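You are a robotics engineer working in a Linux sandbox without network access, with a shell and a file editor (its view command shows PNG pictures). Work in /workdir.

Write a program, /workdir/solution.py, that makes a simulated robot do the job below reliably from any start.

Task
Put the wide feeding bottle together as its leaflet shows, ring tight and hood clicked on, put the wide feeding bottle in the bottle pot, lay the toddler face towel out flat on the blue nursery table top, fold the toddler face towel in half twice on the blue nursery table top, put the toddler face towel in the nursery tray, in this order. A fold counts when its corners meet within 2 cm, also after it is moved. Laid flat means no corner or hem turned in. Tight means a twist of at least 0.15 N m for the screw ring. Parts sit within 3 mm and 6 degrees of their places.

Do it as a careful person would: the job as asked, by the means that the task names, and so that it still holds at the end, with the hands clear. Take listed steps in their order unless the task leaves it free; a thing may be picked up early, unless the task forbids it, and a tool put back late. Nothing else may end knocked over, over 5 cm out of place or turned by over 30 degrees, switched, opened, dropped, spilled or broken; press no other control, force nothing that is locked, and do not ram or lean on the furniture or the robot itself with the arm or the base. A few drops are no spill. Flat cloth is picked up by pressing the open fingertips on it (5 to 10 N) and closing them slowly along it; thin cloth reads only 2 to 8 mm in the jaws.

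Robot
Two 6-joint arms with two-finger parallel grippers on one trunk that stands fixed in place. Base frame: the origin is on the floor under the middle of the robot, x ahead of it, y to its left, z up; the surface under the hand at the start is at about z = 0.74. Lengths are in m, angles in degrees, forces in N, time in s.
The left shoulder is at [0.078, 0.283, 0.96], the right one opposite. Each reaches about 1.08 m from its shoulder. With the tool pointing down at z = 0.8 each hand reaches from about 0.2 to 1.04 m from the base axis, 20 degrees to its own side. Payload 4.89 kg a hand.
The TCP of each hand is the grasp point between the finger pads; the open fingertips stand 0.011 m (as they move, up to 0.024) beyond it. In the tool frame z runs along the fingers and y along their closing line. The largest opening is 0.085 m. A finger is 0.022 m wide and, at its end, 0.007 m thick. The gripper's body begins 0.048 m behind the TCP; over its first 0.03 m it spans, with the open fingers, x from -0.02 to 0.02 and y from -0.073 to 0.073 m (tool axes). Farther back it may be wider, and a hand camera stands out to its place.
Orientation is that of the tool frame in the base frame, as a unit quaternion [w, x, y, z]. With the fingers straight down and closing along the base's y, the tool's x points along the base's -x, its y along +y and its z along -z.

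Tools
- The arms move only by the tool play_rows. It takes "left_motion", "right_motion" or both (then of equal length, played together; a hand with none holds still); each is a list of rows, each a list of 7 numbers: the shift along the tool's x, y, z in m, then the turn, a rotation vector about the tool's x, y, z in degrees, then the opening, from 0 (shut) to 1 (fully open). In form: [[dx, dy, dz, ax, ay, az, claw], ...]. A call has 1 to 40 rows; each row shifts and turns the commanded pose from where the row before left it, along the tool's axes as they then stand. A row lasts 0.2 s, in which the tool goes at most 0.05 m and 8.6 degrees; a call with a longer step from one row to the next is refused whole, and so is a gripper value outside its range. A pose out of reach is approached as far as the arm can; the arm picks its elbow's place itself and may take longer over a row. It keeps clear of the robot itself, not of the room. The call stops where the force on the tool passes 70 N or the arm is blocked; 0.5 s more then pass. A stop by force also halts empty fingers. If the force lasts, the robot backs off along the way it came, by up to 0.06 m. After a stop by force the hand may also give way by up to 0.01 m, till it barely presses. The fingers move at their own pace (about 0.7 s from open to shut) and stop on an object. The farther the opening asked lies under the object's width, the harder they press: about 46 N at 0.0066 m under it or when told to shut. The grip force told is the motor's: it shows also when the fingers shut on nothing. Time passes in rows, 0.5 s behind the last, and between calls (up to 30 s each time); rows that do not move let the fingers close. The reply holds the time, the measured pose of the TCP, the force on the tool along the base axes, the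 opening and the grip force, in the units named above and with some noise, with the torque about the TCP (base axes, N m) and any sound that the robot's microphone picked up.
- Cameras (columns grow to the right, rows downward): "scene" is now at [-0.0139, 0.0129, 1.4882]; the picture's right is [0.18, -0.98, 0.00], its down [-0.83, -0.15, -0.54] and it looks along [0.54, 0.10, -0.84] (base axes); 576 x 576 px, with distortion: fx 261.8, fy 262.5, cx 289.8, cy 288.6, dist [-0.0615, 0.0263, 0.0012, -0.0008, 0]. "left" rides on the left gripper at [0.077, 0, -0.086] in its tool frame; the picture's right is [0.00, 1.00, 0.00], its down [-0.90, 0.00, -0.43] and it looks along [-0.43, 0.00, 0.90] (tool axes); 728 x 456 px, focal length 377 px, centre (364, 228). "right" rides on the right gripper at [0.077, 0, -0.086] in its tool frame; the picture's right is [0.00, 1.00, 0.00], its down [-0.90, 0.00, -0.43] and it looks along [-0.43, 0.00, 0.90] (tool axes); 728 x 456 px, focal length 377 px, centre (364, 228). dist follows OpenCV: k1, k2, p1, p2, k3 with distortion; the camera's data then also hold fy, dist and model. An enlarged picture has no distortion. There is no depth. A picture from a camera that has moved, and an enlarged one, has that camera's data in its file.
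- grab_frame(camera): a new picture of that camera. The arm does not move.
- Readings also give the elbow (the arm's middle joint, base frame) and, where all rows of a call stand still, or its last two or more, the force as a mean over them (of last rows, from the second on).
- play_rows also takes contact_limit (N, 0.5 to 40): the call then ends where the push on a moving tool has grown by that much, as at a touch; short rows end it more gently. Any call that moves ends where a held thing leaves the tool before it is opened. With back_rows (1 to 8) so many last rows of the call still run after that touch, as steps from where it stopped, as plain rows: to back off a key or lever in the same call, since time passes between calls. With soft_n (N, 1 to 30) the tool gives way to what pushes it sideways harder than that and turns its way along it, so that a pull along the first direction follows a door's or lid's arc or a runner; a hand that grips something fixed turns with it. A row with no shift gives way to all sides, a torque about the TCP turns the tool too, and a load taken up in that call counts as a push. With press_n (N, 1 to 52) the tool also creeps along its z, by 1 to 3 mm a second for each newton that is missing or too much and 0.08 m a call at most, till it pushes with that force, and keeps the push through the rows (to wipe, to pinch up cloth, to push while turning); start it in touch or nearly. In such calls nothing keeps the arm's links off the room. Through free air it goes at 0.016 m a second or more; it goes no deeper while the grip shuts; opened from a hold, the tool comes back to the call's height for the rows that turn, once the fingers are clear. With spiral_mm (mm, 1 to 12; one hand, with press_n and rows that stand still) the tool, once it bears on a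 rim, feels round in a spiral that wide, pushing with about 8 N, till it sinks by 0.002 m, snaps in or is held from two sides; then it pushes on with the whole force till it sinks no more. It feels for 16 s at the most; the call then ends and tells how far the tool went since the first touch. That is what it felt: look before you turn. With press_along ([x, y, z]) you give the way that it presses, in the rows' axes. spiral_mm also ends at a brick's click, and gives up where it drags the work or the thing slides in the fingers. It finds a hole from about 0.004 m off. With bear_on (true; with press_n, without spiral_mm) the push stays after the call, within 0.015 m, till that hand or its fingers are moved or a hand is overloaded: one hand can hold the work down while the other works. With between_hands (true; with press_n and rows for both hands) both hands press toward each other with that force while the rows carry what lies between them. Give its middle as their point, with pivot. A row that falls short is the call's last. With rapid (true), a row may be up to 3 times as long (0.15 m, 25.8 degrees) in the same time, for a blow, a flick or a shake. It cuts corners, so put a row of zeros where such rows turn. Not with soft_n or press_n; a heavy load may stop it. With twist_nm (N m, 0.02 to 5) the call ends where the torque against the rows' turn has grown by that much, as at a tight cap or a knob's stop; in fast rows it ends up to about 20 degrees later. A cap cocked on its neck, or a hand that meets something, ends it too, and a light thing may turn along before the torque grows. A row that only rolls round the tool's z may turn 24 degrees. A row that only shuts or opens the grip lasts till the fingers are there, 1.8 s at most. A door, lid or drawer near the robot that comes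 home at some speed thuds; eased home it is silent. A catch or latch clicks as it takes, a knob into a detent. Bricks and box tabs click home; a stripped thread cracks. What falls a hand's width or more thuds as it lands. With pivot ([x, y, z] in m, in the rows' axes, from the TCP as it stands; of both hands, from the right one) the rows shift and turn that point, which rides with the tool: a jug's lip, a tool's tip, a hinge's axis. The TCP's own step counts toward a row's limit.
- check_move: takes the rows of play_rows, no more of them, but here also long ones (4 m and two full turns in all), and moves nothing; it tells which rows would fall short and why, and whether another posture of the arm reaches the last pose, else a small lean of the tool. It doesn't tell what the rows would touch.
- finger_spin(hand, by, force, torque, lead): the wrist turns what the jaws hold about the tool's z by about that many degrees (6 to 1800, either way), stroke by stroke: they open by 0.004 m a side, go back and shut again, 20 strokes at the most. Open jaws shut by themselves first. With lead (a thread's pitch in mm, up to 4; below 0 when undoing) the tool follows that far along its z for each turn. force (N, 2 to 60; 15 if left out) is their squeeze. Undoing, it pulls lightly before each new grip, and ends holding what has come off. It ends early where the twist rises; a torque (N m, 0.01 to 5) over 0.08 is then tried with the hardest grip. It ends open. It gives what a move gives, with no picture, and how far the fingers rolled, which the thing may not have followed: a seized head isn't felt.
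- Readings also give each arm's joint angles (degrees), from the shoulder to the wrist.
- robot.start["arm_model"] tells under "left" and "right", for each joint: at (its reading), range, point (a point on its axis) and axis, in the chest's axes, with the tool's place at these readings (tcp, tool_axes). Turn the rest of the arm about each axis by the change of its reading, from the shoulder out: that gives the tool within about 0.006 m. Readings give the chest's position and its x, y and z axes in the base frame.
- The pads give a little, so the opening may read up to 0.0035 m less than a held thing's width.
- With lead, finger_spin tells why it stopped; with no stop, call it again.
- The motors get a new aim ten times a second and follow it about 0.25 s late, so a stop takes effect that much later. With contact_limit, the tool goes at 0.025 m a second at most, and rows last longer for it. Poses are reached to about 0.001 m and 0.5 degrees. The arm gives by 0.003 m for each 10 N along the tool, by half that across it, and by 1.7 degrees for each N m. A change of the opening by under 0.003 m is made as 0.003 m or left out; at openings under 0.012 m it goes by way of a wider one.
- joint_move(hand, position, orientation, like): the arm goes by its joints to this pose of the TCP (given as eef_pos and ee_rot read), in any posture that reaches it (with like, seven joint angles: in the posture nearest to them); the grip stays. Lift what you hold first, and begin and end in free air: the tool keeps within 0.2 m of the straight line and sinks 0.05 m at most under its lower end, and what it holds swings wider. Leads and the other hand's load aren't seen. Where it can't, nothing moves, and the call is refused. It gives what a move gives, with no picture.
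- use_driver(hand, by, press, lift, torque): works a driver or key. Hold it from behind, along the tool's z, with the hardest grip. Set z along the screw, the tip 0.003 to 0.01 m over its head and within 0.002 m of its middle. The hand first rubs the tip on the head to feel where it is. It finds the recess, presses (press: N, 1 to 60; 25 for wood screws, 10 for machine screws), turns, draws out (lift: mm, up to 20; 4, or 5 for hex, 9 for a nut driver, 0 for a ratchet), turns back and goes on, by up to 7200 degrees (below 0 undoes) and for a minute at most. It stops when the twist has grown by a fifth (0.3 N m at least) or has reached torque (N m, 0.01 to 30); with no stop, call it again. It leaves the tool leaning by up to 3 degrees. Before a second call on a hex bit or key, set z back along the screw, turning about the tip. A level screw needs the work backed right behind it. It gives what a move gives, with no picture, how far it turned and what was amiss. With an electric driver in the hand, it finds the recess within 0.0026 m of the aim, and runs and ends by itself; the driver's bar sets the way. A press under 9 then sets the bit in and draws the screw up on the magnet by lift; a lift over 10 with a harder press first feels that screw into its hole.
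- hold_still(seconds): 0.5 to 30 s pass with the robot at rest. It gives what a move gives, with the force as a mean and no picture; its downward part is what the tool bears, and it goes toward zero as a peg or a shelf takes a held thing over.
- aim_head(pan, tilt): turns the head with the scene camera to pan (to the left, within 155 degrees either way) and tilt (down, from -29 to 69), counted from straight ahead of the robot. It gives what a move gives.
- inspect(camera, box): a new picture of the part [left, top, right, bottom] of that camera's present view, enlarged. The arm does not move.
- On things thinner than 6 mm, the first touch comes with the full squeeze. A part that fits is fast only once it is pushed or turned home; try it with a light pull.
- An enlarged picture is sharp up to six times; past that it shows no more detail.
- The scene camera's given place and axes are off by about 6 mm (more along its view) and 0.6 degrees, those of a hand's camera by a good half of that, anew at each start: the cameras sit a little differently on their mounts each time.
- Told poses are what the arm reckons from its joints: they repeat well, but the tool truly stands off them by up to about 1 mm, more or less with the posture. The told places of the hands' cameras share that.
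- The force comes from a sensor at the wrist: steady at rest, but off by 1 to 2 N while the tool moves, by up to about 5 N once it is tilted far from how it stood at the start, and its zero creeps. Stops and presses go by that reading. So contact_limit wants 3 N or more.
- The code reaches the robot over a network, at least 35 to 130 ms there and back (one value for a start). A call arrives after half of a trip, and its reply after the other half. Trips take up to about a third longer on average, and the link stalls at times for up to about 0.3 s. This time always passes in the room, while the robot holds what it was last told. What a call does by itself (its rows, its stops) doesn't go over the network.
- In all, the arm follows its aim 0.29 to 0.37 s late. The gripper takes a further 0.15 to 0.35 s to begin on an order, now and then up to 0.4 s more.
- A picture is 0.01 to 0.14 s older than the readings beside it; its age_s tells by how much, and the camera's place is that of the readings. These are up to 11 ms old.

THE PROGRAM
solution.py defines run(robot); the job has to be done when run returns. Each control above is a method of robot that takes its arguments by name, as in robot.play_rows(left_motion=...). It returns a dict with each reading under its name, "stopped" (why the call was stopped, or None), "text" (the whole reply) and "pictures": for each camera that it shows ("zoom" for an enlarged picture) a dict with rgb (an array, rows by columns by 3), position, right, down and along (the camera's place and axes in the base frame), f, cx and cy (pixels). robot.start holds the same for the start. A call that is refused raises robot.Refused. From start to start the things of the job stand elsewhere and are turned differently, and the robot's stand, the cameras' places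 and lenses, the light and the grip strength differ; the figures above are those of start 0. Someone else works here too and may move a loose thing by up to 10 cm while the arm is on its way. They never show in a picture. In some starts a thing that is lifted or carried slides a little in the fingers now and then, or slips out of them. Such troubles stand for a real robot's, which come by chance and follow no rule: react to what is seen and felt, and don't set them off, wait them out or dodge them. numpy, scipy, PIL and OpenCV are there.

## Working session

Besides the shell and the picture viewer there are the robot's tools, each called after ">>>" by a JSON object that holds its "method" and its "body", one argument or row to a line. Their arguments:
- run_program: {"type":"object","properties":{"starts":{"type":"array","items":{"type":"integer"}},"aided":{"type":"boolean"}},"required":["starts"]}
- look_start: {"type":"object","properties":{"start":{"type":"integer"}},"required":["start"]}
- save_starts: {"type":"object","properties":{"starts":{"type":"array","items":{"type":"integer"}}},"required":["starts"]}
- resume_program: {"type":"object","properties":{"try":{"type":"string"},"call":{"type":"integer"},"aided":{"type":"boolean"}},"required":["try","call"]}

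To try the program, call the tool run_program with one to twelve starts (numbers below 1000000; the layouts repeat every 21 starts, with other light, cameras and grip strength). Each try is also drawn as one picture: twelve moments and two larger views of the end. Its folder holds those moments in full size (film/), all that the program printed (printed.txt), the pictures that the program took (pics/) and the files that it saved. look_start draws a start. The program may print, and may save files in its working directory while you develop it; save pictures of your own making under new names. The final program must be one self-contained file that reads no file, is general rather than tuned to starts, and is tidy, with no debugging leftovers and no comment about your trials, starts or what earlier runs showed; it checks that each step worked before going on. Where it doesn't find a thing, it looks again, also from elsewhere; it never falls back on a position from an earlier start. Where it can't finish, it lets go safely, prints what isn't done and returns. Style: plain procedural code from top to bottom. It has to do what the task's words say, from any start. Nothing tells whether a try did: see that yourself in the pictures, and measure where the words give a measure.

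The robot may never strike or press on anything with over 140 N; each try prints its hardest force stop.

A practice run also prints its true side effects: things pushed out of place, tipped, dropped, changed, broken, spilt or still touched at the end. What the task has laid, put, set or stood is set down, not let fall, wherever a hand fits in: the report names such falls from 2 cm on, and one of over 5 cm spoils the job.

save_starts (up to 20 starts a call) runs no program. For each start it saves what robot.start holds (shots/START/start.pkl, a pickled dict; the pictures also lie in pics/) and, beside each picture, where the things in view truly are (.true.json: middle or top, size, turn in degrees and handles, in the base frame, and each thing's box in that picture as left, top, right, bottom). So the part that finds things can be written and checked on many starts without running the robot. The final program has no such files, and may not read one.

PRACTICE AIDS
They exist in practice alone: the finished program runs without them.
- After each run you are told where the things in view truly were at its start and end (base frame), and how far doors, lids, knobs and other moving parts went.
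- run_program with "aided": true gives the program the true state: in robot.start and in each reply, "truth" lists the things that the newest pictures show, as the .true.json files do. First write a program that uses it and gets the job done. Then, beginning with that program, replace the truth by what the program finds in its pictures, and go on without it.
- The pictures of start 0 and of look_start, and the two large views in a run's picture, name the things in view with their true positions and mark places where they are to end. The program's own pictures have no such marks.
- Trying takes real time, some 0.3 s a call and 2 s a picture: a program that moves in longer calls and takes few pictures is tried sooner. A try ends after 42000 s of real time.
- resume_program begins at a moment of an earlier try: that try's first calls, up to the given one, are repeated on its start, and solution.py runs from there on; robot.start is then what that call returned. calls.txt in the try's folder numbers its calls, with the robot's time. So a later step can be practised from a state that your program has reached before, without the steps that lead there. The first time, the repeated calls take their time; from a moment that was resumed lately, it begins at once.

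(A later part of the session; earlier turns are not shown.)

```bash
cd /workdir; cat dev/s4_bottle.py
```

```text
# ---------------------------------------------------------------- the bottle

def room_at(xy, z, yaw, gap, but=()):
    """The least distance between a hand that points down and the things on the table."""
    discs = [((0, side * across), radius, over) for side in (-1, 1) for across, radius, over in
             ((gap / 2 + 0.004, 0.012, -0.022), (gap / 2 + 0.016, 0.017, 0.012), (0.053, 0.022, 0.043))]
    discs += [((0, 0), 0.045, 0.07), ((-0.077, 0), 0.04, 0.055)]
    room = 1.0
    for offset, radius, over in discs:
        centre, height = xy + turned(offset, yaw), z + over - TABLE
        for name in PLACE:
            if name not in but and height < height_of(name) + (0.03 if name == 'basket' else 0.004):
                room = min(room, gap_to(name, centre) - radius + (LEAFLET_LEAN * height if name == 'leaflet' else 0))
    return room


def grip_yaws(hand, name):
    """Two yaws at right angles between which the hand can roll round a part; the second is None without the room."""
    yaws = np.arange(-120, 121, 15)
    part = PARTS[name]
    rooms = np.array([room_at(PLACE[name][:2], TABLE + part['hold'], yaw, part['wide'], [name]) for yaw in yaws])
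    sweeps = np.array([rooms[first:first + 7].min() for first in range(len(yaws) - 6)])
    best = np.argmax(np.minimum(sweeps, 0.012) - 2e-5 * np.abs(yaws[:-6]))
    if sweeps[best] > 0.004 and hand == 'right':
        return yaws[best], yaws[best + 6]
    return yaws[np.argmax(np.minimum(rooms, 0.015) - 2e-5 * np.abs(yaws))], None


def free_spot(name, hand, near):
    """A place on the table, in reach of this hand and the right one, with room all round for the hand."""
    spots = grid(SCENE['middle'], 0.35, 0.01).reshape(-1, 2)
    spots = spots[(inside_table(spots) > 0.07) & (np.maximum(reach(hand, spots), reach('right', spots)) < 0.8)
                  & (reach('right', spots) > 0.36)]
    if 'leaflet' in PLACE:
        spots = spots[(PLACE['leaflet'][:2] - spots) @ heading(PLACE['leaflet'][2]) > 0.07]
    if len(spots) == 0:
        raise GiveUp('no part of the table top is in reach')
    room = np.zeros(len(spots))
    for other in PLACE:
        if other != name:
            tall = other == 'bottle' or name == 'bottle' and other in PARTS
            room = np.minimum(room, gap_to(other, spots) - (0.135 if tall else 0.085))
    return spots[np.argmax(room - 0.02 * np.linalg.norm(spots - near, axis=1))]


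def holds(hand):
    least, most = PARTS[HELD[hand][0]]['reads']
    return least < jaws(hand) < most


def lose(robot, hand):
    """Forgets a part that is no longer properly in the jaws."""
    PLACE.pop(HELD.pop(hand)[0], None)
    go(robot, hand, to(gap=0.06))


def release(robot, hand, gap):
    HELD.pop(hand, None)
    go(robot, hand, to(gap=gap), to(z=AIM[hand][2] + 0.03, step=0.015), to(z=max(TRAVEL, AIM[hand][2] + 0.03)))


def carry(robot, hand, xy, yaw, over):
    """Takes the held part to a place, its foot at least that high over the table. Tells if it is still held."""
    start = AIM[hand][:2]
    way = start + np.linspace(0, 1, 30)[:, None] * (xy - start)
    passed = [height_of(name) + SLIDE + 0.005 for name in PLACE if name != 'leaflet' and gap_to(name, way).min() < 0.11]
    z = TABLE + HELD[hand][1] + max([over] + passed)
    park(robot, [other for other in HANDS if other != hand])
    rise = [to(z=min(z, AIM[hand][2] + 0.015), step=0.008), to(z=z, step=0.035)] if AIM[hand][2] < z else []
    stopped = go(robot, hand, *rise, to(xy, z, yaw, step=0.04), to())
    if stopped and holds(hand):
        stopped = go(robot, hand, to(z=z), to(xy, z, yaw), to())
    if stopped or not holds(hand):
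        lose(robot, hand)
    return hand in HELD


def set_down(robot, hand):
    """Stands the held part on a free spot of the table."""
    name, hold = HELD[hand]
    spot = free_spot(name, hand, AIM[hand][:2])
    if carry(robot, hand, spot, 0, SLIDE + 0.01):
        go(robot, hand, to(z=TABLE + hold + SLIDE))
        go(robot, hand, to(z=TABLE + hold - 0.004, step=0.004), contact_limit=4)
        PLACE[name] = np.r_[tcp(hand)[:2], 0]
        release(robot, hand, FULLY_OPEN if name == 'sleeve' else 0.07)


def close_on(robot, name, centred):
    """Finds a standing part and shuts a hand on it; with centred, from two sides in turn, which puts it on the
    hand's axis. Gives the hand and, if the part was centred, its place."""
    part = PARTS[name]
    hold = TABLE + part['hold'] + (0.004 if name == 'bottle' and 'teat' in MOUNTED else 0)
    for _ in range(6):
        if name not in PLACE:
            search(robot, name)
        expected = PLACE[name][:2].copy()
        hand = 'right' if reach('right', expected) < max(0.85, reach('left', expected)) else 'left'
        travel(robot, hand, expected, grip_yaws(hand, name)[0], part['wide'], TRAVEL + 0.02 * (name == 'bottle'))
        if not glance(robot, hand, name):
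            del PLACE[name]
            continue
        xy = PLACE[name][:2]
        if np.linalg.norm(xy - expected) > 0.045:
            continue
        first, second = grip_yaws(hand, name)
        go(robot, hand, to(xy, yaw=first), to(z=max(hold + 0.02, 0.825, TABLE + height_of(name) + 0.025)))
        if go(robot, hand, to(z=hold, step=0.005), contact_limit=6):
            continue
        if find_near(hand_view(robot, hand, xy, 0.3), name, xy, 0.003)[0] < 0.2:
            continue
        line_up(robot, hand, tcp(hand)[:2], hold)
        place = None
        if centred and second is not None:
            go(robot, hand, to(gap=part['snug']))
            before, across = tcp(hand)[:2], heading(first + 90)
            go(robot, hand, to(gap=part['wide']), to(yaw=second, turn=23), to(), to(gap=0))
            place = tcp(hand)[:2] + across * ((before - tcp(hand)[:2]) @ across)
        else:
            go(robot, hand, to(gap=0))
        HELD[hand] = (name, tcp(hand)[2] - TABLE)
        if holds(hand):
            del PLACE[name]
            return hand, place
        release(robot, hand, part['wide'])
    raise GiveUp(f'the {name} could not be gripped')


def fetch(robot, name):
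    """Takes a part centred in the right hand, first moving it to where that can be done. Gives its place."""
    for _ in range(4):
        hand, place = close_on(robot, name, True)
        if place is not None:
            return place
        set_down(robot, hand)
    raise GiveUp(f'there is no room to centre the {name}')


def centre_bottle(robot):
    """Finds the bottle's axis by the fingers, which also lines up what lies on its neck."""
    PLACE['bottle'] = np.r_[fetch(robot, 'bottle'), 0]
    SCENE['axis'], SCENE['yaw'] = PLACE['bottle'][:2].copy(), AIM['right'][3]
    release(robot, 'right', PARTS['bottle']['wide'])


def stand_bottle_clear(robot):
    """Moves the bottle to where the hand can get at each of the other parts without touching it."""
    if 'bottle' not in PLACE:
        search(robot, 'bottle')
    crowded = any(name not in PLACE or gap_to(name, PLACE['bottle'][:2]) < 0.125 for name in PARTS if name != 'bottle')
    if crowded or reach('right', PLACE['bottle']) > 0.8:
        set_down(robot, close_on(robot, 'bottle', False)[0])
    centre_bottle(robot)


def bring_over_bottle(robot, name):
    """Fetches a part and holds it just over the bottle, on its axis, with the hand turned as it was when it found
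    that axis. Gives the hand's place for that, or None."""
    place, yaw = fetch(robot, name), SCENE['yaw']
    off = turned(place - tcp('right')[:2], yaw - AIM['right'][3])
    if 'bottle' not in PLACE or np.linalg.norm(PLACE['bottle'][:2] - SCENE['axis']) > 0.012:
        set_down(robot, 'right')
        centre_bottle(robot)
        return None
    target = SCENE['axis'] - off
    if not carry(robot, 'right', target, yaw, 0):
        return None
    if find_near(hand_view(robot, 'right'), 'bottle', SCENE['axis'], 0.003)[0] < 0.15:
        set_down(robot, 'right')
        search(robot, 'bottle')
        centre_bottle(robot)
        return None
    line_up(robot, 'right', target)
    return target


def over_seat(name):
    """How far the foot of the part in the right hand is over its seat."""
    return tcp('right')[2] - HELD['right'][1] - TABLE - PARTS[name]['seat']


def rock(robot):
    """Rocks the held part round on its foot under a light push, so that a rim under it guides it to the middle."""
    xy = AIM['right'][:2]
    leans = [to(xy, tilt=tilt, lean=lean) for tilt, lean in 5 * heading(np.arange(0, 721, 45))]
    go(robot, 'right', *leans, to(xy), to(), press_n=5, pivot=[0, 0, float(HELD['right'][1])])


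def lower_to_seat(robot, name, target, clear, slack):
    """Lowers the held part by touch from that far over its seat; where it lands on a rim, it rocks it and then tries
    close by."""
    seat = TABLE + PARTS[name]['seat'] + HELD['right'][1]
    go(robot, 'right', to(z=seat + clear, step=0.005), contact_limit=4)
    for shift in [np.zeros(2), *(0.0012 * heading(np.arange(0, 360, 90))), *(0.0022 * heading(np.arange(45, 360, 90)))]:
        line_up(robot, 'right', target + shift)
        touched = go(robot, 'right', to(z=seat - 0.007, step=0.003), contact_limit=4)
        if not touched or not holds('right'):
            return False
        before = 1.0
        while slack < over_seat(name) < before - 0.0015:
            before = over_seat(name)
            rock(robot)
        if over_seat(name) < slack:
            return True
        go(robot, 'right', to(z=tcp('right')[2] + 0.003), to(), to())
    return False


def seen_on_bottle(robot, name):
    view = hand_view(robot, 'right')
    fit, xy = find_near(view, name, SCENE['axis'], 0.009, PARTS[name]['seat'])
    return fit > 0.35 and np.linalg.norm(xy - SCENE['axis']) < 0.009


def note_mounted(name):
    MOUNTED.append(name)
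    PLACE.pop(name, None)
    LOOKS['bottle'].update(LOOKS[name])
    ROUND['bottle'] += [(height + PARTS[name]['seat'], radius) for height, radius in ROUND[name]]


def take_back(robot):
    """After a part did not go on: puts it down again, if it is still held, and finds the bottle's axis anew."""
    if 'right' in HELD:
        go(robot, 'right', to(z=TABLE + HELD['right'][1] + height_of('bottle') + SLIDE, step=0.015))
        set_down(robot, 'right')
    centre_bottle(robot)


def level_sleeve(robot):
    """Squeezes a sleeve level that has stuck askew on the bottle's shoulder, so that it slides on down."""
    fit, xy = find_near(hand_view(robot, 'right'), 'sleeve', SCENE['axis'], 0.03, 0.068)
    if fit > 0.35:
        go(robot, 'right', to(xy, yaw=SCENE['yaw'], gap=FULLY_OPEN), to(z=0.875))
        go(robot, 'right', to(z=0.828, step=0.005), contact_limit=4)
        go(robot, 'right', to(gap=0.05), to(gap=0.08), to(yaw=SCENE['yaw'] - 90, turn=23), to(), to(gap=0.05))
        PLACE['bottle'][:2] = xy
        release(robot, 'right', 0.08)


def mount_sleeve(robot):
    """The soft sleeve is held squashed, so the jaws let it round out as it passes the neck and then the body."""
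    for _ in range(4):
        if bring_over_bottle(robot, 'sleeve') is None:
            continue
        hold = TABLE + HELD['right'][1]
        if go(robot, 'right', to(z=hold + 0.107, step=0.005), contact_limit=3):
            take_back(robot)
            continue
        easing = [to(gap=gap) for gap in (0.033, 0.038, 0.042, 0.046)]
        go(robot, 'right', *easing, to(z=hold + 0.082, step=0.005), contact_limit=4)
        if jaws('right') < 0.055 or go(robot, 'right', to(z=0.81, step=0.005), contact_limit=4):
            z, yaw = AIM['right'][2:4]
            easing = [to(z=z - 0.003 * row, yaw=yaw - 8 * row, gap=0.047 + 0.003 * row) for row in range(1, 5)]
            go(robot, 'right', *easing, contact_limit=4)
        release(robot, 'right', 0.075)
        LOOKS['bottle'].update(LOOKS['sleeve'])
        if not seen_on_bottle(robot, 'sleeve'):
            level_sleeve(robot)
            centre_bottle(robot)
        if seen_on_bottle(robot, 'sleeve'):
            return note_mounted('sleeve')
        PLACE.pop('sleeve', None)
    raise GiveUp('the sleeve did not slide down the bottle')


def mount_on_neck(robot, name):
    for _ in range(4):
        target = bring_over_bottle(robot, name)
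        if target is None:
            continue
        if lower_to_seat(robot, name, target, 0.018, 0.007 if name == 'teat' else 0.004):
            release(robot, 'right', 0.055)
            if seen_on_bottle(robot, name):
                return note_mounted(name)
        take_back(robot)
    raise GiveUp(f'the {name} did not go onto the bottle')


def start_ring(robot):
    """Puts the ring over the teat and turns it onto the thread until it lifts the bottle. Gives how far it turned."""
    for _ in range(4):
        target = bring_over_bottle(robot, 'ring')
        if target is None:
            continue
        for _ in range(3):
            if not lower_to_seat(robot, 'ring', target, 0.02, 0.003):
                break
            go(robot, 'right', to(yaw=max(SCENE['yaw'] - 200, -130), turn=20), press_n=8)
            foot = tcp('right')[2]
            before = find_near(hand_view(robot, 'right'), 'sleeve', SCENE['axis'], 0.006, 0.011)[1]
            go(robot, 'right', to(z=foot + 0.02, step=0.007), to())
            after = find_near(hand_view(robot, 'right'), 'sleeve', SCENE['axis'], 0.012, 0.031)[1]
            if holds('right') and np.linalg.norm(after - before) < 0.004:
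                HELD['right'] = ('ring', foot - TABLE)
                del PLACE['bottle']
                return SCENE['yaw'] - AIM['right'][3]
            go(robot, 'right', to(yaw=SCENE['yaw'], turn=23))
        take_back(robot)
    raise GiveUp('the ring did not take the thread')


def turn_ring(robot, degrees):
    """Screws the ring on by that much, or off if below 0, stroke by stroke. Gives how far it went before it stuck."""
    done = 0.0
    while abs(degrees - done) > 1:
        stroke = np.clip(degrees - done, -330, 280)
        first = 150 if stroke > 0 else 190 + stroke
        go(robot, 'right', to(gap=0.062), to(yaw=first, turn=23), to(), to(gap=0))
        end = to(z=AIM['right'][2] - PITCH * stroke / 360, yaw=first - stroke, turn=12 if stroke > 0 else 20)
        stuck = go(robot, 'right', end, **{'twist_nm': 0.25} if stroke > 0 else {})
        done += first - AIM['right'][3]
        if stuck:
            break
    return done


def reseat_ring(robot, turns):
    """Unscrews a ring that has jammed, stirs the teat and the vent to the middle with it and starts it anew."""
    turn_ring(robot, -turns - 50)
    xy, z = AIM['right'][:2], AIM['right'][2]
    stirring = [to(xy + 0.003 * heading(angle)) for angle in range(0, 721, 45)]
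    go(robot, 'right', to(z=z + 0.0025), to(), *stirring, to(xy), to(z=z - 0.0015), to())
    go(robot, 'right', to(), to(yaw=AIM['right'][3] - 90, turn=15), press_n=4)
    return 90


def tighten_ring(robot, turns):
    """The left hand takes the bottle's body from the side, in the air, and the right hand screws the ring home. A ring
    that sticks long before the end of its thread has jammed on a vent that lies askew."""
    hold = HELD['right'][1]
    body, yaw, tilt = np.array([0.55, -0.05, 0.98]), -75, -80
    along = tool_axes([0, 0, 0, yaw, tilt, 0])[:, 2]
    near, far = body - 0.07 * along, body - 0.15 * along + [0, 0, 0.04]
    top = body[2] + hold - 0.062
    go(robot, 'right', to(z=top, step=0.035), to(body, step=0.04))
    if not holds('right'):
        raise GiveUp('the bottle slipped out of the hand')
    go(robot, 'left', to(far, far[2], yaw, FULLY_OPEN, tilt, step=0.08, turn=18), to(), rapid=True)
    go(robot, 'left', to(near, near[2], tilt=tilt), to(body, body[2], tilt=tilt, step=0.02), to(), to(gap=0))
    gripped, tight = 0.044 < jaws('left') < 0.06, False
    for attempt in range(6 * gripped):
        if attempt:
            turns = reseat_ring(robot, turns if turns < 1.4 * THREAD else 0)
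        turns += turn_ring(robot, 1.5 * THREAD - turns)
        tight = 0.8 * THREAD < turns < 1.4 * THREAD and holds('right')
        if tight:
            break
    hold -= top - tcp('right')[2]
    HELD['right'] = ('ring', hold)
    go(robot, 'left', to(gap=FULLY_OPEN), to(near, near[2], tilt=tilt, step=0.025), to(far, far[2], tilt=tilt))
    park(robot, ['left'])
    go(robot, 'right', to(SCENE['axis'], yaw=0), to(z=TABLE + hold + SLIDE, step=0.04))
    go(robot, 'right', to(z=TABLE + hold - 0.015, step=0.004), contact_limit=4)
    SCENE['axis'] = tcp('right')[:2]
    PLACE['bottle'] = np.r_[SCENE['axis'], 0]
    release(robot, 'right', 0.07)
    if not tight:
        raise GiveUp('the ring did not come tight')
    PARTS['ring']['seat'] -= PITCH * THREAD / 360
    PARTS['bottle'].update(hold=0.118, wide=0.070, snug=0.046, reads=PARTS['ring']['reads'])
    if not seen_on_bottle(robot, 'ring'):
        raise GiveUp('the bottle does not stand where it was put')
    note_mounted('ring')


def mount_hood(robot):
    for _ in range(4):
        target = bring_over_bottle(robot, 'hood')
        if target is None:
            continue
        if lower_to_seat(robot, 'hood', target, 0.02, 0.006):
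            for force in (35, 45, 52):
                heard = READING['text']
                go(robot, 'right', *[to()] * 4, press_n=force)
                if any(sound in heard + READING['text'] for sound in ('snap', 'click')):
                    note_mounted('hood')
                    HELD['right'] = ('hood', tcp('right')[2] - TABLE)
                    go(robot, 'right', to(z=tcp('right')[2] + 0.002))
                    del PLACE['bottle']
                    return
        take_back(robot)
    raise GiveUp('the hood did not click on')


def way_aside():
    """A way along the table's front edge that takes the pot off the towel's patch, or None if it is off it."""
    pot = PLACE.pop('pot')
    middle = towel_place()[0]
    PLACE['pot'], pot = pot, pot[:2].copy()
    forward = heading(SCENE['edge'][2])
    front = pot - forward * (inside_table(pot) - 0.042)
    best = (abs((pot - middle) @ across(forward)) + 0.04, None)
    for shift in np.arange(-0.45, 0.45, 0.01) if best[0] < 0.32 else ():
        spot = front + shift * across(forward)
        passed = np.r_[np.linspace(pot, front, 10)[1:], np.linspace(front, spot, 30)]
        aside = min(abs((spot - middle) @ across(forward)), 0.34) - 0.02 * abs(shift) - 0.005 * (shift > 0)
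        free = all(gap_to(name, passed).min() > 0.04 for name in OBLONG if name in PLACE)
        if free and aside > best[0] and 0.26 < reach('right', spot) < 0.84:
            best = (aside, [pot, front, spot])
    return best[1]


def slide_pot(robot, way):
    """Draws the pot along a way by the bottle, which the right hand holds in it."""
    z, beyond = tcp('right')[2], way[-1] + 0.005 * unit(way[-1] - way[-2])
    go(robot, 'right', to(z=z + 0.003), *[to(spot, step=0.012) for spot in (*way[1:-1], beyond, way[-1])], to())
    go(robot, 'right', to(z=z - 0.004, step=0.003), contact_limit=4)
    PLACE['pot'][:2] = way[-1]


def put_in_pot(robot):
    """Stands the bottle in the pot, and slides that aside if it is in the towel's way. Gives the way that it went."""
    hold = HELD['right'][1]
    for _ in range(5):
        if 'pot' not in PLACE:
            search(robot, 'pot')
        pot = PLACE['pot'][:2]
        if not carry(robot, 'right', pot + (0.05, 0), 0, 0.075):
            raise GiveUp('the bottle slipped out of the hand')
        if not glance(robot, 'right', 'pot'):
            del PLACE['pot']
            continue
        pot = PLACE['pot'][:2]
        go(robot, 'right', to(pot, step=0.03), to())
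        touched = go(robot, 'right', to(z=TABLE + hold - 0.008, step=0.005), contact_limit=4)
        view = hand_view(robot, 'right')
        if touched and tcp('right')[2] < TABLE + hold + SLIDE and find_near(view, 'pot', pot, 0.006)[0] > 0.25:
            PLACE.pop('bottle', None)
            way = way_aside()
            if way:
                slide_pot(robot, way)
            release(robot, 'right', 0.075)
            MOUNTED.append('bottle')
            return way
    raise GiveUp('the bottle did not go into the pot')


def return_pot(robot, way):
    """Slides the pot back to where it stood."""
    for _ in range(5):
        if 'pot' not in PLACE:
            search(robot, 'pot')
        travel(robot, 'right', PLACE['pot'][:2], 0, 0.08, 0.98)
        if not glance(robot, 'right', 'pot'):
            del PLACE['pot']
            continue
        pot = PLACE['pot'][:2].copy()
        if np.linalg.norm(pot - way[0]) < 0.02:
            return
        go(robot, 'right', to(pot), to(z=0.935))
        if not go(robot, 'right', to(z=TABLE + 0.142, step=0.005), contact_limit=4):
            go(robot, 'right', to(gap=0))
            HELD['right'] = ('hood', 0.142)
            if holds('right'):
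                slide_pot(robot, way[::-1] if np.linalg.norm(pot - way[0]) > 0.06 else [pot, way[0]])
        release(robot, 'right', 0.08)
    raise GiveUp('the pot is not back in its place')


def assemble_bottle(robot):
    stand_bottle_clear(robot)
    mount_sleeve(robot)
    centre_bottle(robot)
    mount_on_neck(robot, 'vent')
    mount_on_neck(robot, 'teat')
    centre_bottle(robot)
    tighten_ring(robot, start_ring(robot))
    mount_hood(robot)
```

```bash
cd /workdir; cat dev/s5a_cloth.py dev/s5b_towel.py
```

```text
# ---------------------------------------------------------------- the towel in pictures

def across(vector):
    return np.array([-vector[1], vector[0]])


def bearing(vector):
    return np.degrees(np.arctan2(vector[1], vector[0]))


def towel_outline(view):
    """Points 2 mm apart, anticlockwise round the largest patch of the towel's colour in a view, and its area."""
    outlines = cv2.findContours(view['cloth'], cv2.RETR_EXTERNAL, cv2.CHAIN_APPROX_NONE)[0]
    points = max(outlines, key=cv2.contourArea, default=np.zeros((1, 1, 2)))[:, 0, ::-1] * view['cell'] + view['corner']
    area = cv2.contourArea(points.astype(np.float32), oriented=True)
    if abs(area) < 0.001:
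        return None, 0.0
    points = gaussian_filter1d(points[::1 if area > 0 else -1], 1.2, axis=0, mode='wrap')
    along = np.cumsum(np.linalg.norm(points - np.roll(points, 1, 0), axis=1))
    marks = np.arange(0, along[-1], 0.002)
    return np.stack([np.interp(marks, along, part, period=along[-1]) for part in points.T], 1), abs(area)


def corners_of(outline):
    """The pointed places of an outline, each with its two edges, their angle and the outline's points close by."""
    ahead, behind = np.roll(outline, -10, 0) - outline, np.roll(outline, 10, 0) - outline
    angles = np.degrees(np.arctan2(*ahead.T) - np.arctan2(*behind.T)) % 360
    corners = []
    for at in np.flatnonzero((angles < 140) & (angles == minimum_filter1d(angles, 19, mode='wrap'))):
        sides = [outline[(at + way * np.arange(2, 16)) % len(outline)] for way in (1, -1)]
        edges = np.array([unit(side[-4:].mean(0) - side[:4].mean(0)) for side in sides])
        corners.append({'tip': outline[at], 'edges': edges, 'rim': np.concatenate([[outline[at]], *sides]),
                        'angle': np.degrees(np.arccos(np.clip(edges[0] @ edges[1], -1, 1)))})
    return corners


def corner_near(outline, place, within):
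    corners = [] if outline is None else corners_of(outline)
    corners = [corner for corner in corners if np.linalg.norm(corner['tip'] - place) < within]
    return min(corners, key=lambda corner: np.linalg.norm(corner['tip'] - place), default=None)


def look_at_towel(robot, z=CLOTH):
    """The towel's outline and area as the head camera sees them with the hands aside."""
    outline = towel_outline(survey(robot))[0]
    if outline is None:
        raise GiveUp('the towel is not to be seen')
    middle = (outline.min(0) + outline.max(0)) / 2
    half = np.ptp(outline, axis=0).max() / 2 + 0.06
    outline, area = towel_outline(plan_view(enlarged(robot, middle, half), middle, half + 0.06, 0.001, z))
    if outline is None:
        raise GiveUp('the towel is not to be seen')
    return outline, area


def top_layer(view, seeds):
    """The view with only the topmost layer as its cloth: what lies even with the seeds, up to the nearest edges."""
    light = cv2.GaussianBlur(view['light'], (0, 0), 0.8)
    even = view['cloth'] * (np.hypot(*np.gradient(light)) < 0.035)
    patches = cv2.connectedComponents(cv2.erode(even, None), connectivity=4)[1]
    top = np.bincount(sample(view, patches, seeds).ravel(), minlength=2)[1:].argmax() + 1
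    return dict(view, cloth=cv2.dilate((patches == top).astype(np.uint8), None, iterations=3))


def corner_below(robot, hand, expected, seeds=None):
    """The corner that a hand's camera sees at about the expected place, or None; with seeds, one of their layer."""
    view = hand_view(robot, hand, expected, 0.14, CLOTH)
    return corner_near(towel_outline(view if seeds is None else top_layer(view, seeds))[0], expected, 0.04)


def long_hems(outline):
    """The pairs of square corners, left and right, that a straight hem of the towel's length joins; the nearest first."""
    corners = [corner for corner in corners_of(outline) if abs(corner['angle'] - 90) < 22]
    hems = []
    for left, right in product(corners, corners):
        hem = right['tip'] - left['tip']
        straight = min((left['edges'] @ unit(hem)).max(), (right['edges'] @ -unit(hem)).max()) > 0.92
        if straight and hem[1] < -0.25 and abs(np.linalg.norm(hem) - TOWEL[1]) < 0.028:
            hems.append((left, right))
    return sorted(hems, key=lambda pair: pair[0]['tip'][0] + pair[1]['tip'][0])


def outermost(corner, way):
    """The tip of the oblong, with a side along that way, that takes in all the layers at a corner."""
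    axes = np.array([way, across(way)])
    axes *= -np.sign(axes @ corner['edges'].sum(0))[:, None]
    return (corner['rim'] @ axes.T).max(0) @ axes


def box_of(outline):
    """The four corners of the smallest oblong round an outline: near left, near right, far left, far right."""
    points = cv2.boxPoints(cv2.minAreaRect(outline.astype(np.float32))).astype(float)
    left, right = np.split(points[np.argsort(-points[:, 1])], 2)
    return np.stack([left[np.argsort(left[:, 0])], right[np.argsort(right[:, 0])]], 1).reshape(4, 2)


def lowest_tip(pictures, spots):
    """The place at which to pinch the lowest tip of the towel that hangs over the given spots, by what shows as cloth
    in all the pictures. None if nothing does."""
    masks = [np.pad(towel_coloured(smoothed(picture))[1:-1, 1:-1], 1) for picture in pictures]

    def cloth_at(z):
        inside = spots
        for picture, mask in zip(pictures, masks):
            column, row = np.clip(pixels(picture, inside, z), 0, np.array(mask.shape[::-1]) - 1).round().astype(int).T
            inside = inside[mask[row, column] > 0]
        return inside

    for z in np.arange(HIGH - 0.46, HIGH - 0.06, 0.003):
        tip = cloth_at(z)
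        if len(tip) > 2:
            over = cloth_at(z + 0.018)
            over = over[np.linalg.norm(over - tip[len(tip) // 2], axis=1) < 0.04]
            if len(over) > 4:
                return np.r_[over.mean(0), z + 0.018]
    return None


# ---------------------------------------------------------------- pinching cloth

def spot_grip(spot, yaw):
    """A pinch that closes on a spot from both sides."""
    return {'start': spot, 'end': spot, 'yaw': yaw, 'lean': 0.0, 'gap': PINCH_GAP}


def edge_grip(point, inward, yaw, lean=0.0, flap=FLAP, gap=PINCH_GAP):
    """A pinch of an edge at a point: one finger pins the cloth a flap's length in, and the other, which the lean
    brings lower, sweeps up to it."""
    return {'start': point + inward * (flap - gap / 2), 'end': point + inward * (flap - 0.003), 'yaw': yaw, 'gap': gap,
            'lean': lean * np.sign(inward @ heading(yaw + 90))}


def corner_grip(corner, toward):
    """A pinch of a corner, on the hem that leads toward a point."""
    which = np.argmax(corner['edges'] @ (toward - corner['tip']))
    hem = corner['edges'][which]
    inset = INSET + max(0.0, FLAP * (corner['edges'][1 - which] @ hem))
    return edge_grip(corner['tip'] + inset * hem, across(hem) * (1 - 2 * which), bearing(hem))


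def can_grip(hand, grip):
    """Tells if a hand can make a pinch, and sets its yaw to one that the wrist can take."""
    grip['yaw'] = (grip['yaw'] + 90 * SIDE[hand] + 180) % 360 - 180 - 90 * SIDE[hand]
    if grip['yaw'] * SIDE[hand] > 60 or abs(grip['yaw'] - bearing(grip['start'] - SHOULDER[hand])) > 168:
        grip.update(yaw=grip['yaw'] - 180 * np.sign(grip['yaw']), lean=-grip['lean'])
    return (0.3 < reach(hand, grip['start']) < 0.88 and inside_table(grip['start']) > 0.008
            and room_at(grip['start'], TABLE + 0.028, grip['yaw'], grip['gap']) > 0.001)


def has_cloth(hand):
    return 0.0008 < jaws(hand) < 0.035 and AIM[hand][6] < 0.001


def holders():
    return [hand for hand in HANDS if has_cloth(hand)]


def hover(robot, grips, z=0.82):
    """Brings the open hands over their pinches, from the sides where there are two."""
    park(robot, [hand for hand in HANDS if hand not in grips and not has_cloth(hand)])
    side = 0.04 * (len(grips) - 1)
    play(robot, [{hand: to(z=max(AIM[hand][2], TRAVEL)) for hand in grips},
                 {hand: to(grip['start'] + (0, side * SIDE[hand]), 0.94, grip['yaw'], grip['gap'], step=0.09, turn=20)
                  for hand, grip in grips.items()}, {hand: to() for hand in grips}], rapid=True)
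    play(robot, [{hand: to(grip['start'], TRAVEL) for hand, grip in grips.items()}, {hand: to(z=z) for hand in grips},
                 {hand: to() for hand in grips}])


def pinch(robot, grips, low):
    """Presses the open fingertips on the cloth, from a height just over it, closes them and lifts a little.
    Tells if all the hands then hold cloth."""
    if play(robot, [{hand: to(grip['start'], yaw=grip['yaw'], lean=grip['lean']) for hand, grip in grips.items()},
                    {hand: to(z=low, step=0.012) for hand in grips}]):
        return False
    for _ in range(3):
        play(robot, [{hand: to() for hand in grips}] * 6, press_n=7)
        if all(READING[hand + '_contact_force'][2] > 4 for hand in grips):
            break
    closing = [{hand: to(grip['start'] + (grip['end'] - grip['start']) * part, gap=grip['gap'] * (1 - part),
                         lean=grip['lean']) for hand, grip in grips.items()} for part in (*np.linspace(0, 1, 9), 1)]
    play(robot, closing, press_n=7)
    play(robot, [{hand: to(z=tcp(hand)[2] + 0.012, step=0.008) for hand in grips}, {hand: to() for hand in grips}])
    return all(map(has_cloth, grips))


def let_go(robot, hands, gap=PINCH_GAP):
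    """Opens the hands, draws them back along their fingers and lifts them."""
    outs = {hand: AIM[hand][:3] - 0.045 * tool_axes(AIM[hand])[:, 2] for hand in hands}
    play(robot, [{hand: to(gap=gap) for hand in hands},
                 {hand: to(out, out[2], tilt=AIM[hand][4], lean=AIM[hand][5], step=0.015) for hand, out in outs.items()},
                 {hand: to(out, max(out[2], TRAVEL)) for hand, out in outs.items()}])


def lean_toward(hand, way, degrees):
    """The lean that tips the hand's body that far along a way, and with it the flap in its jaws; less where the arm is
    already folded close."""
    degrees = np.clip(220 * (reach(hand, AIM[hand]) - 0.25), 0, degrees)
    return -degrees * np.sign(way @ heading(AIM[hand][3] + 90))


def pinch_corners(robot, corners, toward, seeds=None):
    """Pinches a corner with each hand that has one, after a look from close by; if one fails, they let go again."""
    grips = {hand: corner_grip(corner, toward[hand]) for hand, corner in corners.items()}
    if not all([can_grip(hand, grip) for hand, grip in grips.items()]):
        return False
    hover(robot, grips)
    seen = {hand: corner_below(robot, hand, corner['tip'], seeds) for hand, corner in corners.items()}
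    if None not in seen.values():
        for hand, key in product(corners, ('start', 'end')):
            grips[hand][key] = grips[hand][key] + seen[hand]['tip'] - corners[hand]['tip']
        if pinch(robot, grips, TABLE + 0.036):
            return True
    let_go(robot, corners)
    return False


def pinch_middle(robot, outline, turn):
    """Pinches the towel well inside its outline, however it lies."""
    if any(gap_to(name, outline.mean(0)) < 0.02 for name in ('basket', 'tray') if name in PLACE):
        outline = look_at_towel(robot, TABLE + 0.035)[0]
    spots = grid(outline.mean(0), 0.1, 0.01).reshape(-1, 2)
    depths = np.array([cv2.pointPolygonTest(outline.astype(np.float32), tuple(spot), True) for spot in spots])
    for name in PLACE:
        depths = np.minimum(depths, np.abs(gap_to(name, spots)) - (0.06 if name in ('pot', 'leaflet') else 0.02))
    spot = spots[depths.argmax()]
    hand = min(HANDS, key=lambda one: reach(one, spot))
    yaws = np.roll([0, -90, -45], turn) * SIDE[hand]
    grip = spot_grip(spot, max(yaws, key=lambda yaw: min(room_at(spot, 0.78, yaw, PINCH_GAP, ['basket']), 0.01)))
    hover(robot, {hand: grip}, 0.86)
    view = hand_view(robot, hand, spot, 0.1, TABLE + 0.02)
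    if sample(view, view['cloth'], grid(spot, 0.016, 0.004)).mean() > 0.5:
        go(robot, hand, to(z=0.78, step=0.005), contact_limit=5)
        if pinch(robot, {hand: grip}, AIM[hand][2]):
            return
    let_go(robot, [hand])


# ---------------------------------------------------------------- spreading the towel

def towel_place():
    """The middle and yaw of the roomiest place for the flat towel, its long side across, and how long a run-up there
    is to its near side. At worst it reaches over the rim of the basket or the tray."""
    box = np.array([(-1, 1), (-1, -1), (1, -1), (1, 1)]) * TOWEL / 2
    sides = np.concatenate([np.linspace(box[at - 1], box[at], 6)[1:] for at in range(4)])
    middles = grid(SCENE['middle'], 0.168, 0.008).reshape(-1, 2)
    best = (-9.0,)
    for yaw in range(-20, 21, 5):
        points, corners = middles[:, None] + turned(sides, yaw), middles[:, None] + turned(box, yaw)
        firm = [inside_table(corners).min(1) + 0.005,
                0.9 - np.maximum(reach('left', corners[:, 3]), reach('right', corners[:, 2])),
                np.minimum(reach('left', corners[:, 0]), reach('right', corners[:, 1])) - 0.29]
        firm += [gap_to(name, points[:, 14:]).min(1) - 0.025 * (name == 'leaflet') for name in PLACE]
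        run_up = np.minimum((corners[:, :2, 0].min(1) - 0.28) / heading(yaw)[0], 0.1)
        if 'pot' in PLACE:
            offset = turned(PLACE['pot'][:2] - middles, -yaw)
            beyond = np.abs(offset) - box[3]
            firm += [np.linalg.norm(np.maximum(beyond, 0), axis=1) + np.minimum(beyond.max(1), 0) - 0.04,
                     gap_to('pot', corners).min(1) - 0.06]
            in_front = (offset[:, 0] < 0) & (beyond[:, 1] < 0.045)
            run_up = np.where(in_front, np.minimum(run_up, beyond[:, 0] - 0.045), run_up)
        rooms = np.minimum(firm + [gap_to(name, points).min(1) for name in PLACE], 0.06)
        score = rooms.min(0) + 0.3 * rooms.mean(0) + 3 * np.minimum(firm, 0).sum(0) + 0.25 * np.minimum(run_up, 0.07)
        at = np.argmax(score - 0.02 * np.linalg.norm(middles - SCENE['middle'], axis=1))
        if score[at] - 2e-4 * abs(yaw) > best[0]:
            best = (score[at] - 2e-4 * abs(yaw), middles[at], yaw, run_up[at])
    return best[1:]


def hanging_line(holder):
    return np.array([0.58, 0.07 * SIDE[holder]])


def holding_high(hand):
    return to(hanging_line(hand), HIGH, -50 * SIDE[hand], tilt=-30, step=0.045)


def from_the_side(hand, xy, z, yaw, short=0.0, **rest):
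    """An end for a hand that points nearly level, from its own side, and stays that far short of a place."""
    return to(xy[:2] - short * heading(-yaw * SIDE[hand]), z, -yaw * SIDE[hand], tilt=-80, **rest)


def take_lowest_tip(robot, holder, taker, missed):
    """The free hand sees how far the towel hangs down, looks at its lowest tip from three sides with the camera level
    with it, and pinches it. Tells if it has it; if not, the place is added to those missed, which it leaves out."""
    line = hanging_line(holder)

    def look(z, yaw):
        end = from_the_side(taker, line, z, yaw, 0.17, gap=FULLY_OPEN, step=0.07, turn=16)
        go(robot, taker, end, to(), rapid=True)
        return hand_picture(robot, taker)

    tip = lowest_tip([look(1.12, 52)], line + np.outer(np.arange(-0.12, 0.12, 0.002), heading(90 - 52 * SIDE[taker])))
    level = HIGH - 0.1 if tip is None else tip[2] + 0.045
    spots = grid(line, 0.12, 0.003).reshape(-1, 2)
    for place in missed[-2:]:
        spots = spots[np.linalg.norm(spots - place, axis=1) > 0.02]
    tip = lowest_tip([look(level, yaw) for yaw in (15, 33, 52)], spots)
    if tip is None:
        return False
    z = max(tip[2], HIGH - 0.42)
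    go(robot, taker, from_the_side(taker, tip, z, 52, 0.09), from_the_side(taker, tip, z, 52, step=0.025), to(),
       to(gap=0))
    if has_cloth(taker):
        return True
    missed.append(tip[:2])
    go(robot, taker, to(gap=FULLY_OPEN), from_the_side(taker, tip, z, 52, 0.12))
    return False


def change_hands(robot, holder, taker, length):
    """The two hands that hold the towel change places, the upper for the lower, and the one that was up lets go. With
    only a short length between them, it lets go when they are side by side."""
    line = hanging_line(taker)
    play(robot, [{hand: to((line[0], SIDE[hand] * np.clip(0.42 * length, 0.055, 0.11)), HIGH - length / 2, -50 * SIDE[hand],
                           tilt=-55, step=0.045) for hand in HANDS}])
    if length > 0.22:
        play(robot, [{taker: holding_high(taker), holder: from_the_side(holder, line, HIGH - 0.9 * length, 50, 0.025)}])
    go(robot, holder, to(gap=FULLY_OPEN), from_the_side(holder, AIM[holder], AIM[holder][2], 52, 0.14, step=0.035))
    go(robot, taker, holding_high(taker))


def take_diagonal(robot):
    """Hands the towel from hand to hand by its lowest tip, till the two hold opposite corners, both freshly taken.
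    Tells if they do."""
    holder, = holders()
    taker = HANDS[holder == 'left']
    go(robot, taker, to(gap=FULLY_OPEN))
    park(robot, [taker])
    go(robot, holder, to(z=max(AIM[holder][2], 1.0), step=0.035),
       to(hanging_line(holder) + (0, 0.08 * SIDE[holder]), 1.25, -50 * SIDE[holder], tilt=-15), holding_high(holder))
    missed, fresh = [], False
    for _ in range(8):
        if not has_cloth(holder):
            break
        if take_lowest_tip(robot, holder, taker, missed):
            length = np.linalg.norm(tcp(holder) - tcp(taker))
            if length > 0.32 and fresh:
                return True
            change_hands(robot, holder, taker, length)
            holder, taker, missed, fresh = taker, holder, [], True
    go(robot, taker, to(hanging_line(taker) + (-0.1, 0.25 * SIDE[taker]), 1.12, tilt=-30))
    park(robot, [taker])
    go(robot, holder, to(SCENE['middle'], HANG), to(z=0.82, step=0.03))
    let_go(robot, [holder])
    return False


def held_line(middle, yaw, width, z, lean=0, **pace):
    """Ends for both hands side by side about a place, no higher than the arms reach there."""
    spots = {hand: middle + SIDE[hand] * width / 2 * heading(yaw + 90) for hand in HANDS}
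    z = min([z] + [0.95 + 2 * max(0.875 - reach(hand, spot), 0) for hand, spot in spots.items()])
    return {hand: to(spot, z, yaw - 90 * SIDE[hand], lean=-lean * SIDE[hand], **pace) for hand, spot in spots.items()}


def draw_taut(robot, width):
    """Hangs the towel between the hands, at first that far apart, and draws it taut. Gives how far apart they then
    are, or 0 if one has lost it."""
    middle = towel_place()[0]
    play(robot, [held_line(middle, 0, width, HANG, step=0.04), {hand: to() for hand in HANDS}])
    if len(holders()) == 2:
        play(robot, [held_line(middle, 0, 0.44, HANG, step=0.004)], contact_limit=3)
    return np.linalg.norm(tcp('left') - tcp('right')) * (len(holders()) == 2)


def draw_out(robot, width, way):
    """Draws the towel that hangs between the hands out over its place. The way has, for each leg, how far beyond the
    place's near side the hands are, their height and their lean."""
    middle, yaw, run_up = towel_place()
    way = [(TOWEL[0] / 2, HANG, 0), (-run_up, HANG, 0), *[(-run_up, way[0][1], 0)] * 3, *way[1:]]
    play(robot, [held_line(middle + (part - TOWEL[0] / 2) * heading(yaw), yaw, width, z, lean, step=0.03)
                 for part, z, lean in way] + [{hand: to() for hand in HANDS}])
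    return heading(yaw)


def take_long_hem(robot):
    """Lays the towel, held by opposite corners, down as a triangle. Its two other corners then stand out side by side,
    each a long hem away from the farther hand; the nearer hand lets go and pinches the one that lies on top."""
    taut = draw_taut(robot, np.linalg.norm(tcp('left') - tcp('right')) - 0.02)
    if not taut:
        return
    forward = draw_out(robot, taut - 0.03, [(0, TABLE + 0.25, 0), (0.06, TABLE + 0.17, 0), (0.2, TABLE + 0.08, 0)])
    middle = (tcp('left') + tcp('right'))[:2] / 2
    view = plan_view(enlarged(robot, middle - 0.13 * forward, 0.18), middle - 0.1 * forward, 0.2, 0.001, CLOTH)
    both, top = (towel_outline(layers)[0] for layers in (view, top_layer(view, grid(middle - 0.03 * forward, 0.02, 0.002))))
    corner = None if top is None else corner_near(top, top[np.argmin(top @ forward)], 0.02)
    hand = 'left'
    if corner:
        both_tips = both[both @ forward < corner['tip'] @ forward + 0.03].mean(0)
        hand = HANDS[int((2 * corner['tip'] - middle - both_tips) @ across(forward) < 0)]
    toward = {hand: tcp(HANDS[hand == 'left'])[:2]}
    let_go(robot, [hand])
    for _ in range(2 if corner else 0):
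        if pinch_corners(robot, {hand: corner}, toward, grid(corner['tip'] + 0.045 * corner['edges'].sum(0), 0.01, 0.002)):
            break


def lay_flat(robot):
    """Lifts the towel by the two pinched corners and, if they are the ends of a long hem, lays it out. If they are
    not, one hand lets go."""
    between = tcp('left')[:2] - tcp('right')[:2]
    halfway = (tcp('left')[:2] - between / 2 + towel_place()[0]) / 2
    width = max(np.linalg.norm(between) - 0.015, HANDS_APART)
    play(robot, [{hand: to(z=0.96, step=0.035) for hand in HANDS},
                 held_line(halfway, bearing(-across(between)) / 2, width, 1.09, step=0.04)])
    taut = draw_taut(robot, width)
    if abs(taut + 0.03 - TOWEL[1]) < 0.035:
        draw_out(robot, taut - 0.005, [(0, TABLE + TOWEL[0], 0), (0.055, TABLE + TOWEL[0] - 0.055, 0),
                                       (TOWEL[0] - LANDS - 0.025, TABLE + 0.05, 20), (TOWEL[0] - LANDS, TABLE + 0.04, 20)])
        let_go(robot, HANDS, 0.05)
    elif taut:
        let_go(robot, [max(HANDS, key=jaws)])


def spread_towel(robot, anew):
    """Opens the towel in the air and lays it out, till it lies flat with its long side across. Where only a corner or
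    a hem is amiss, it lays it once more by a hem that is in order. Gives the corners, in the order of box_of."""
    touch_ups = 0
    for turn in range(20):
        if not holders():
            outline, area = look_at_towel(robot)
            hems = long_hems(outline)
            if len(hems) == 2 and (turn or not anew):
                tips = np.array([corner['tip'] for hem in hems for corner in hem])
                if np.linalg.norm(tips[:2] - tips[2:], axis=1).min() > TOWEL[0] - 0.024:
                    return tips
            if hems and area > 0.6 * np.prod(TOWEL) and touch_ups < 3:
                left, right = hems[touch_ups // 2 % len(hems)]
                touch_ups += 1
                pinch_corners(robot, {'left': left, 'right': right}, {'left': right['tip'], 'right': left['tip']})
            else:
                touch_ups = 0
                pinch_middle(robot, outline, turn)
        if len(holders()) == 1 and take_diagonal(robot):
            take_long_hem(robot)
        if len(holders()) == 2:
            lay_flat(robot)
        if READING['time'] > PATIENCE:
            break
    raise GiveUp('the towel does not lie flat')
```

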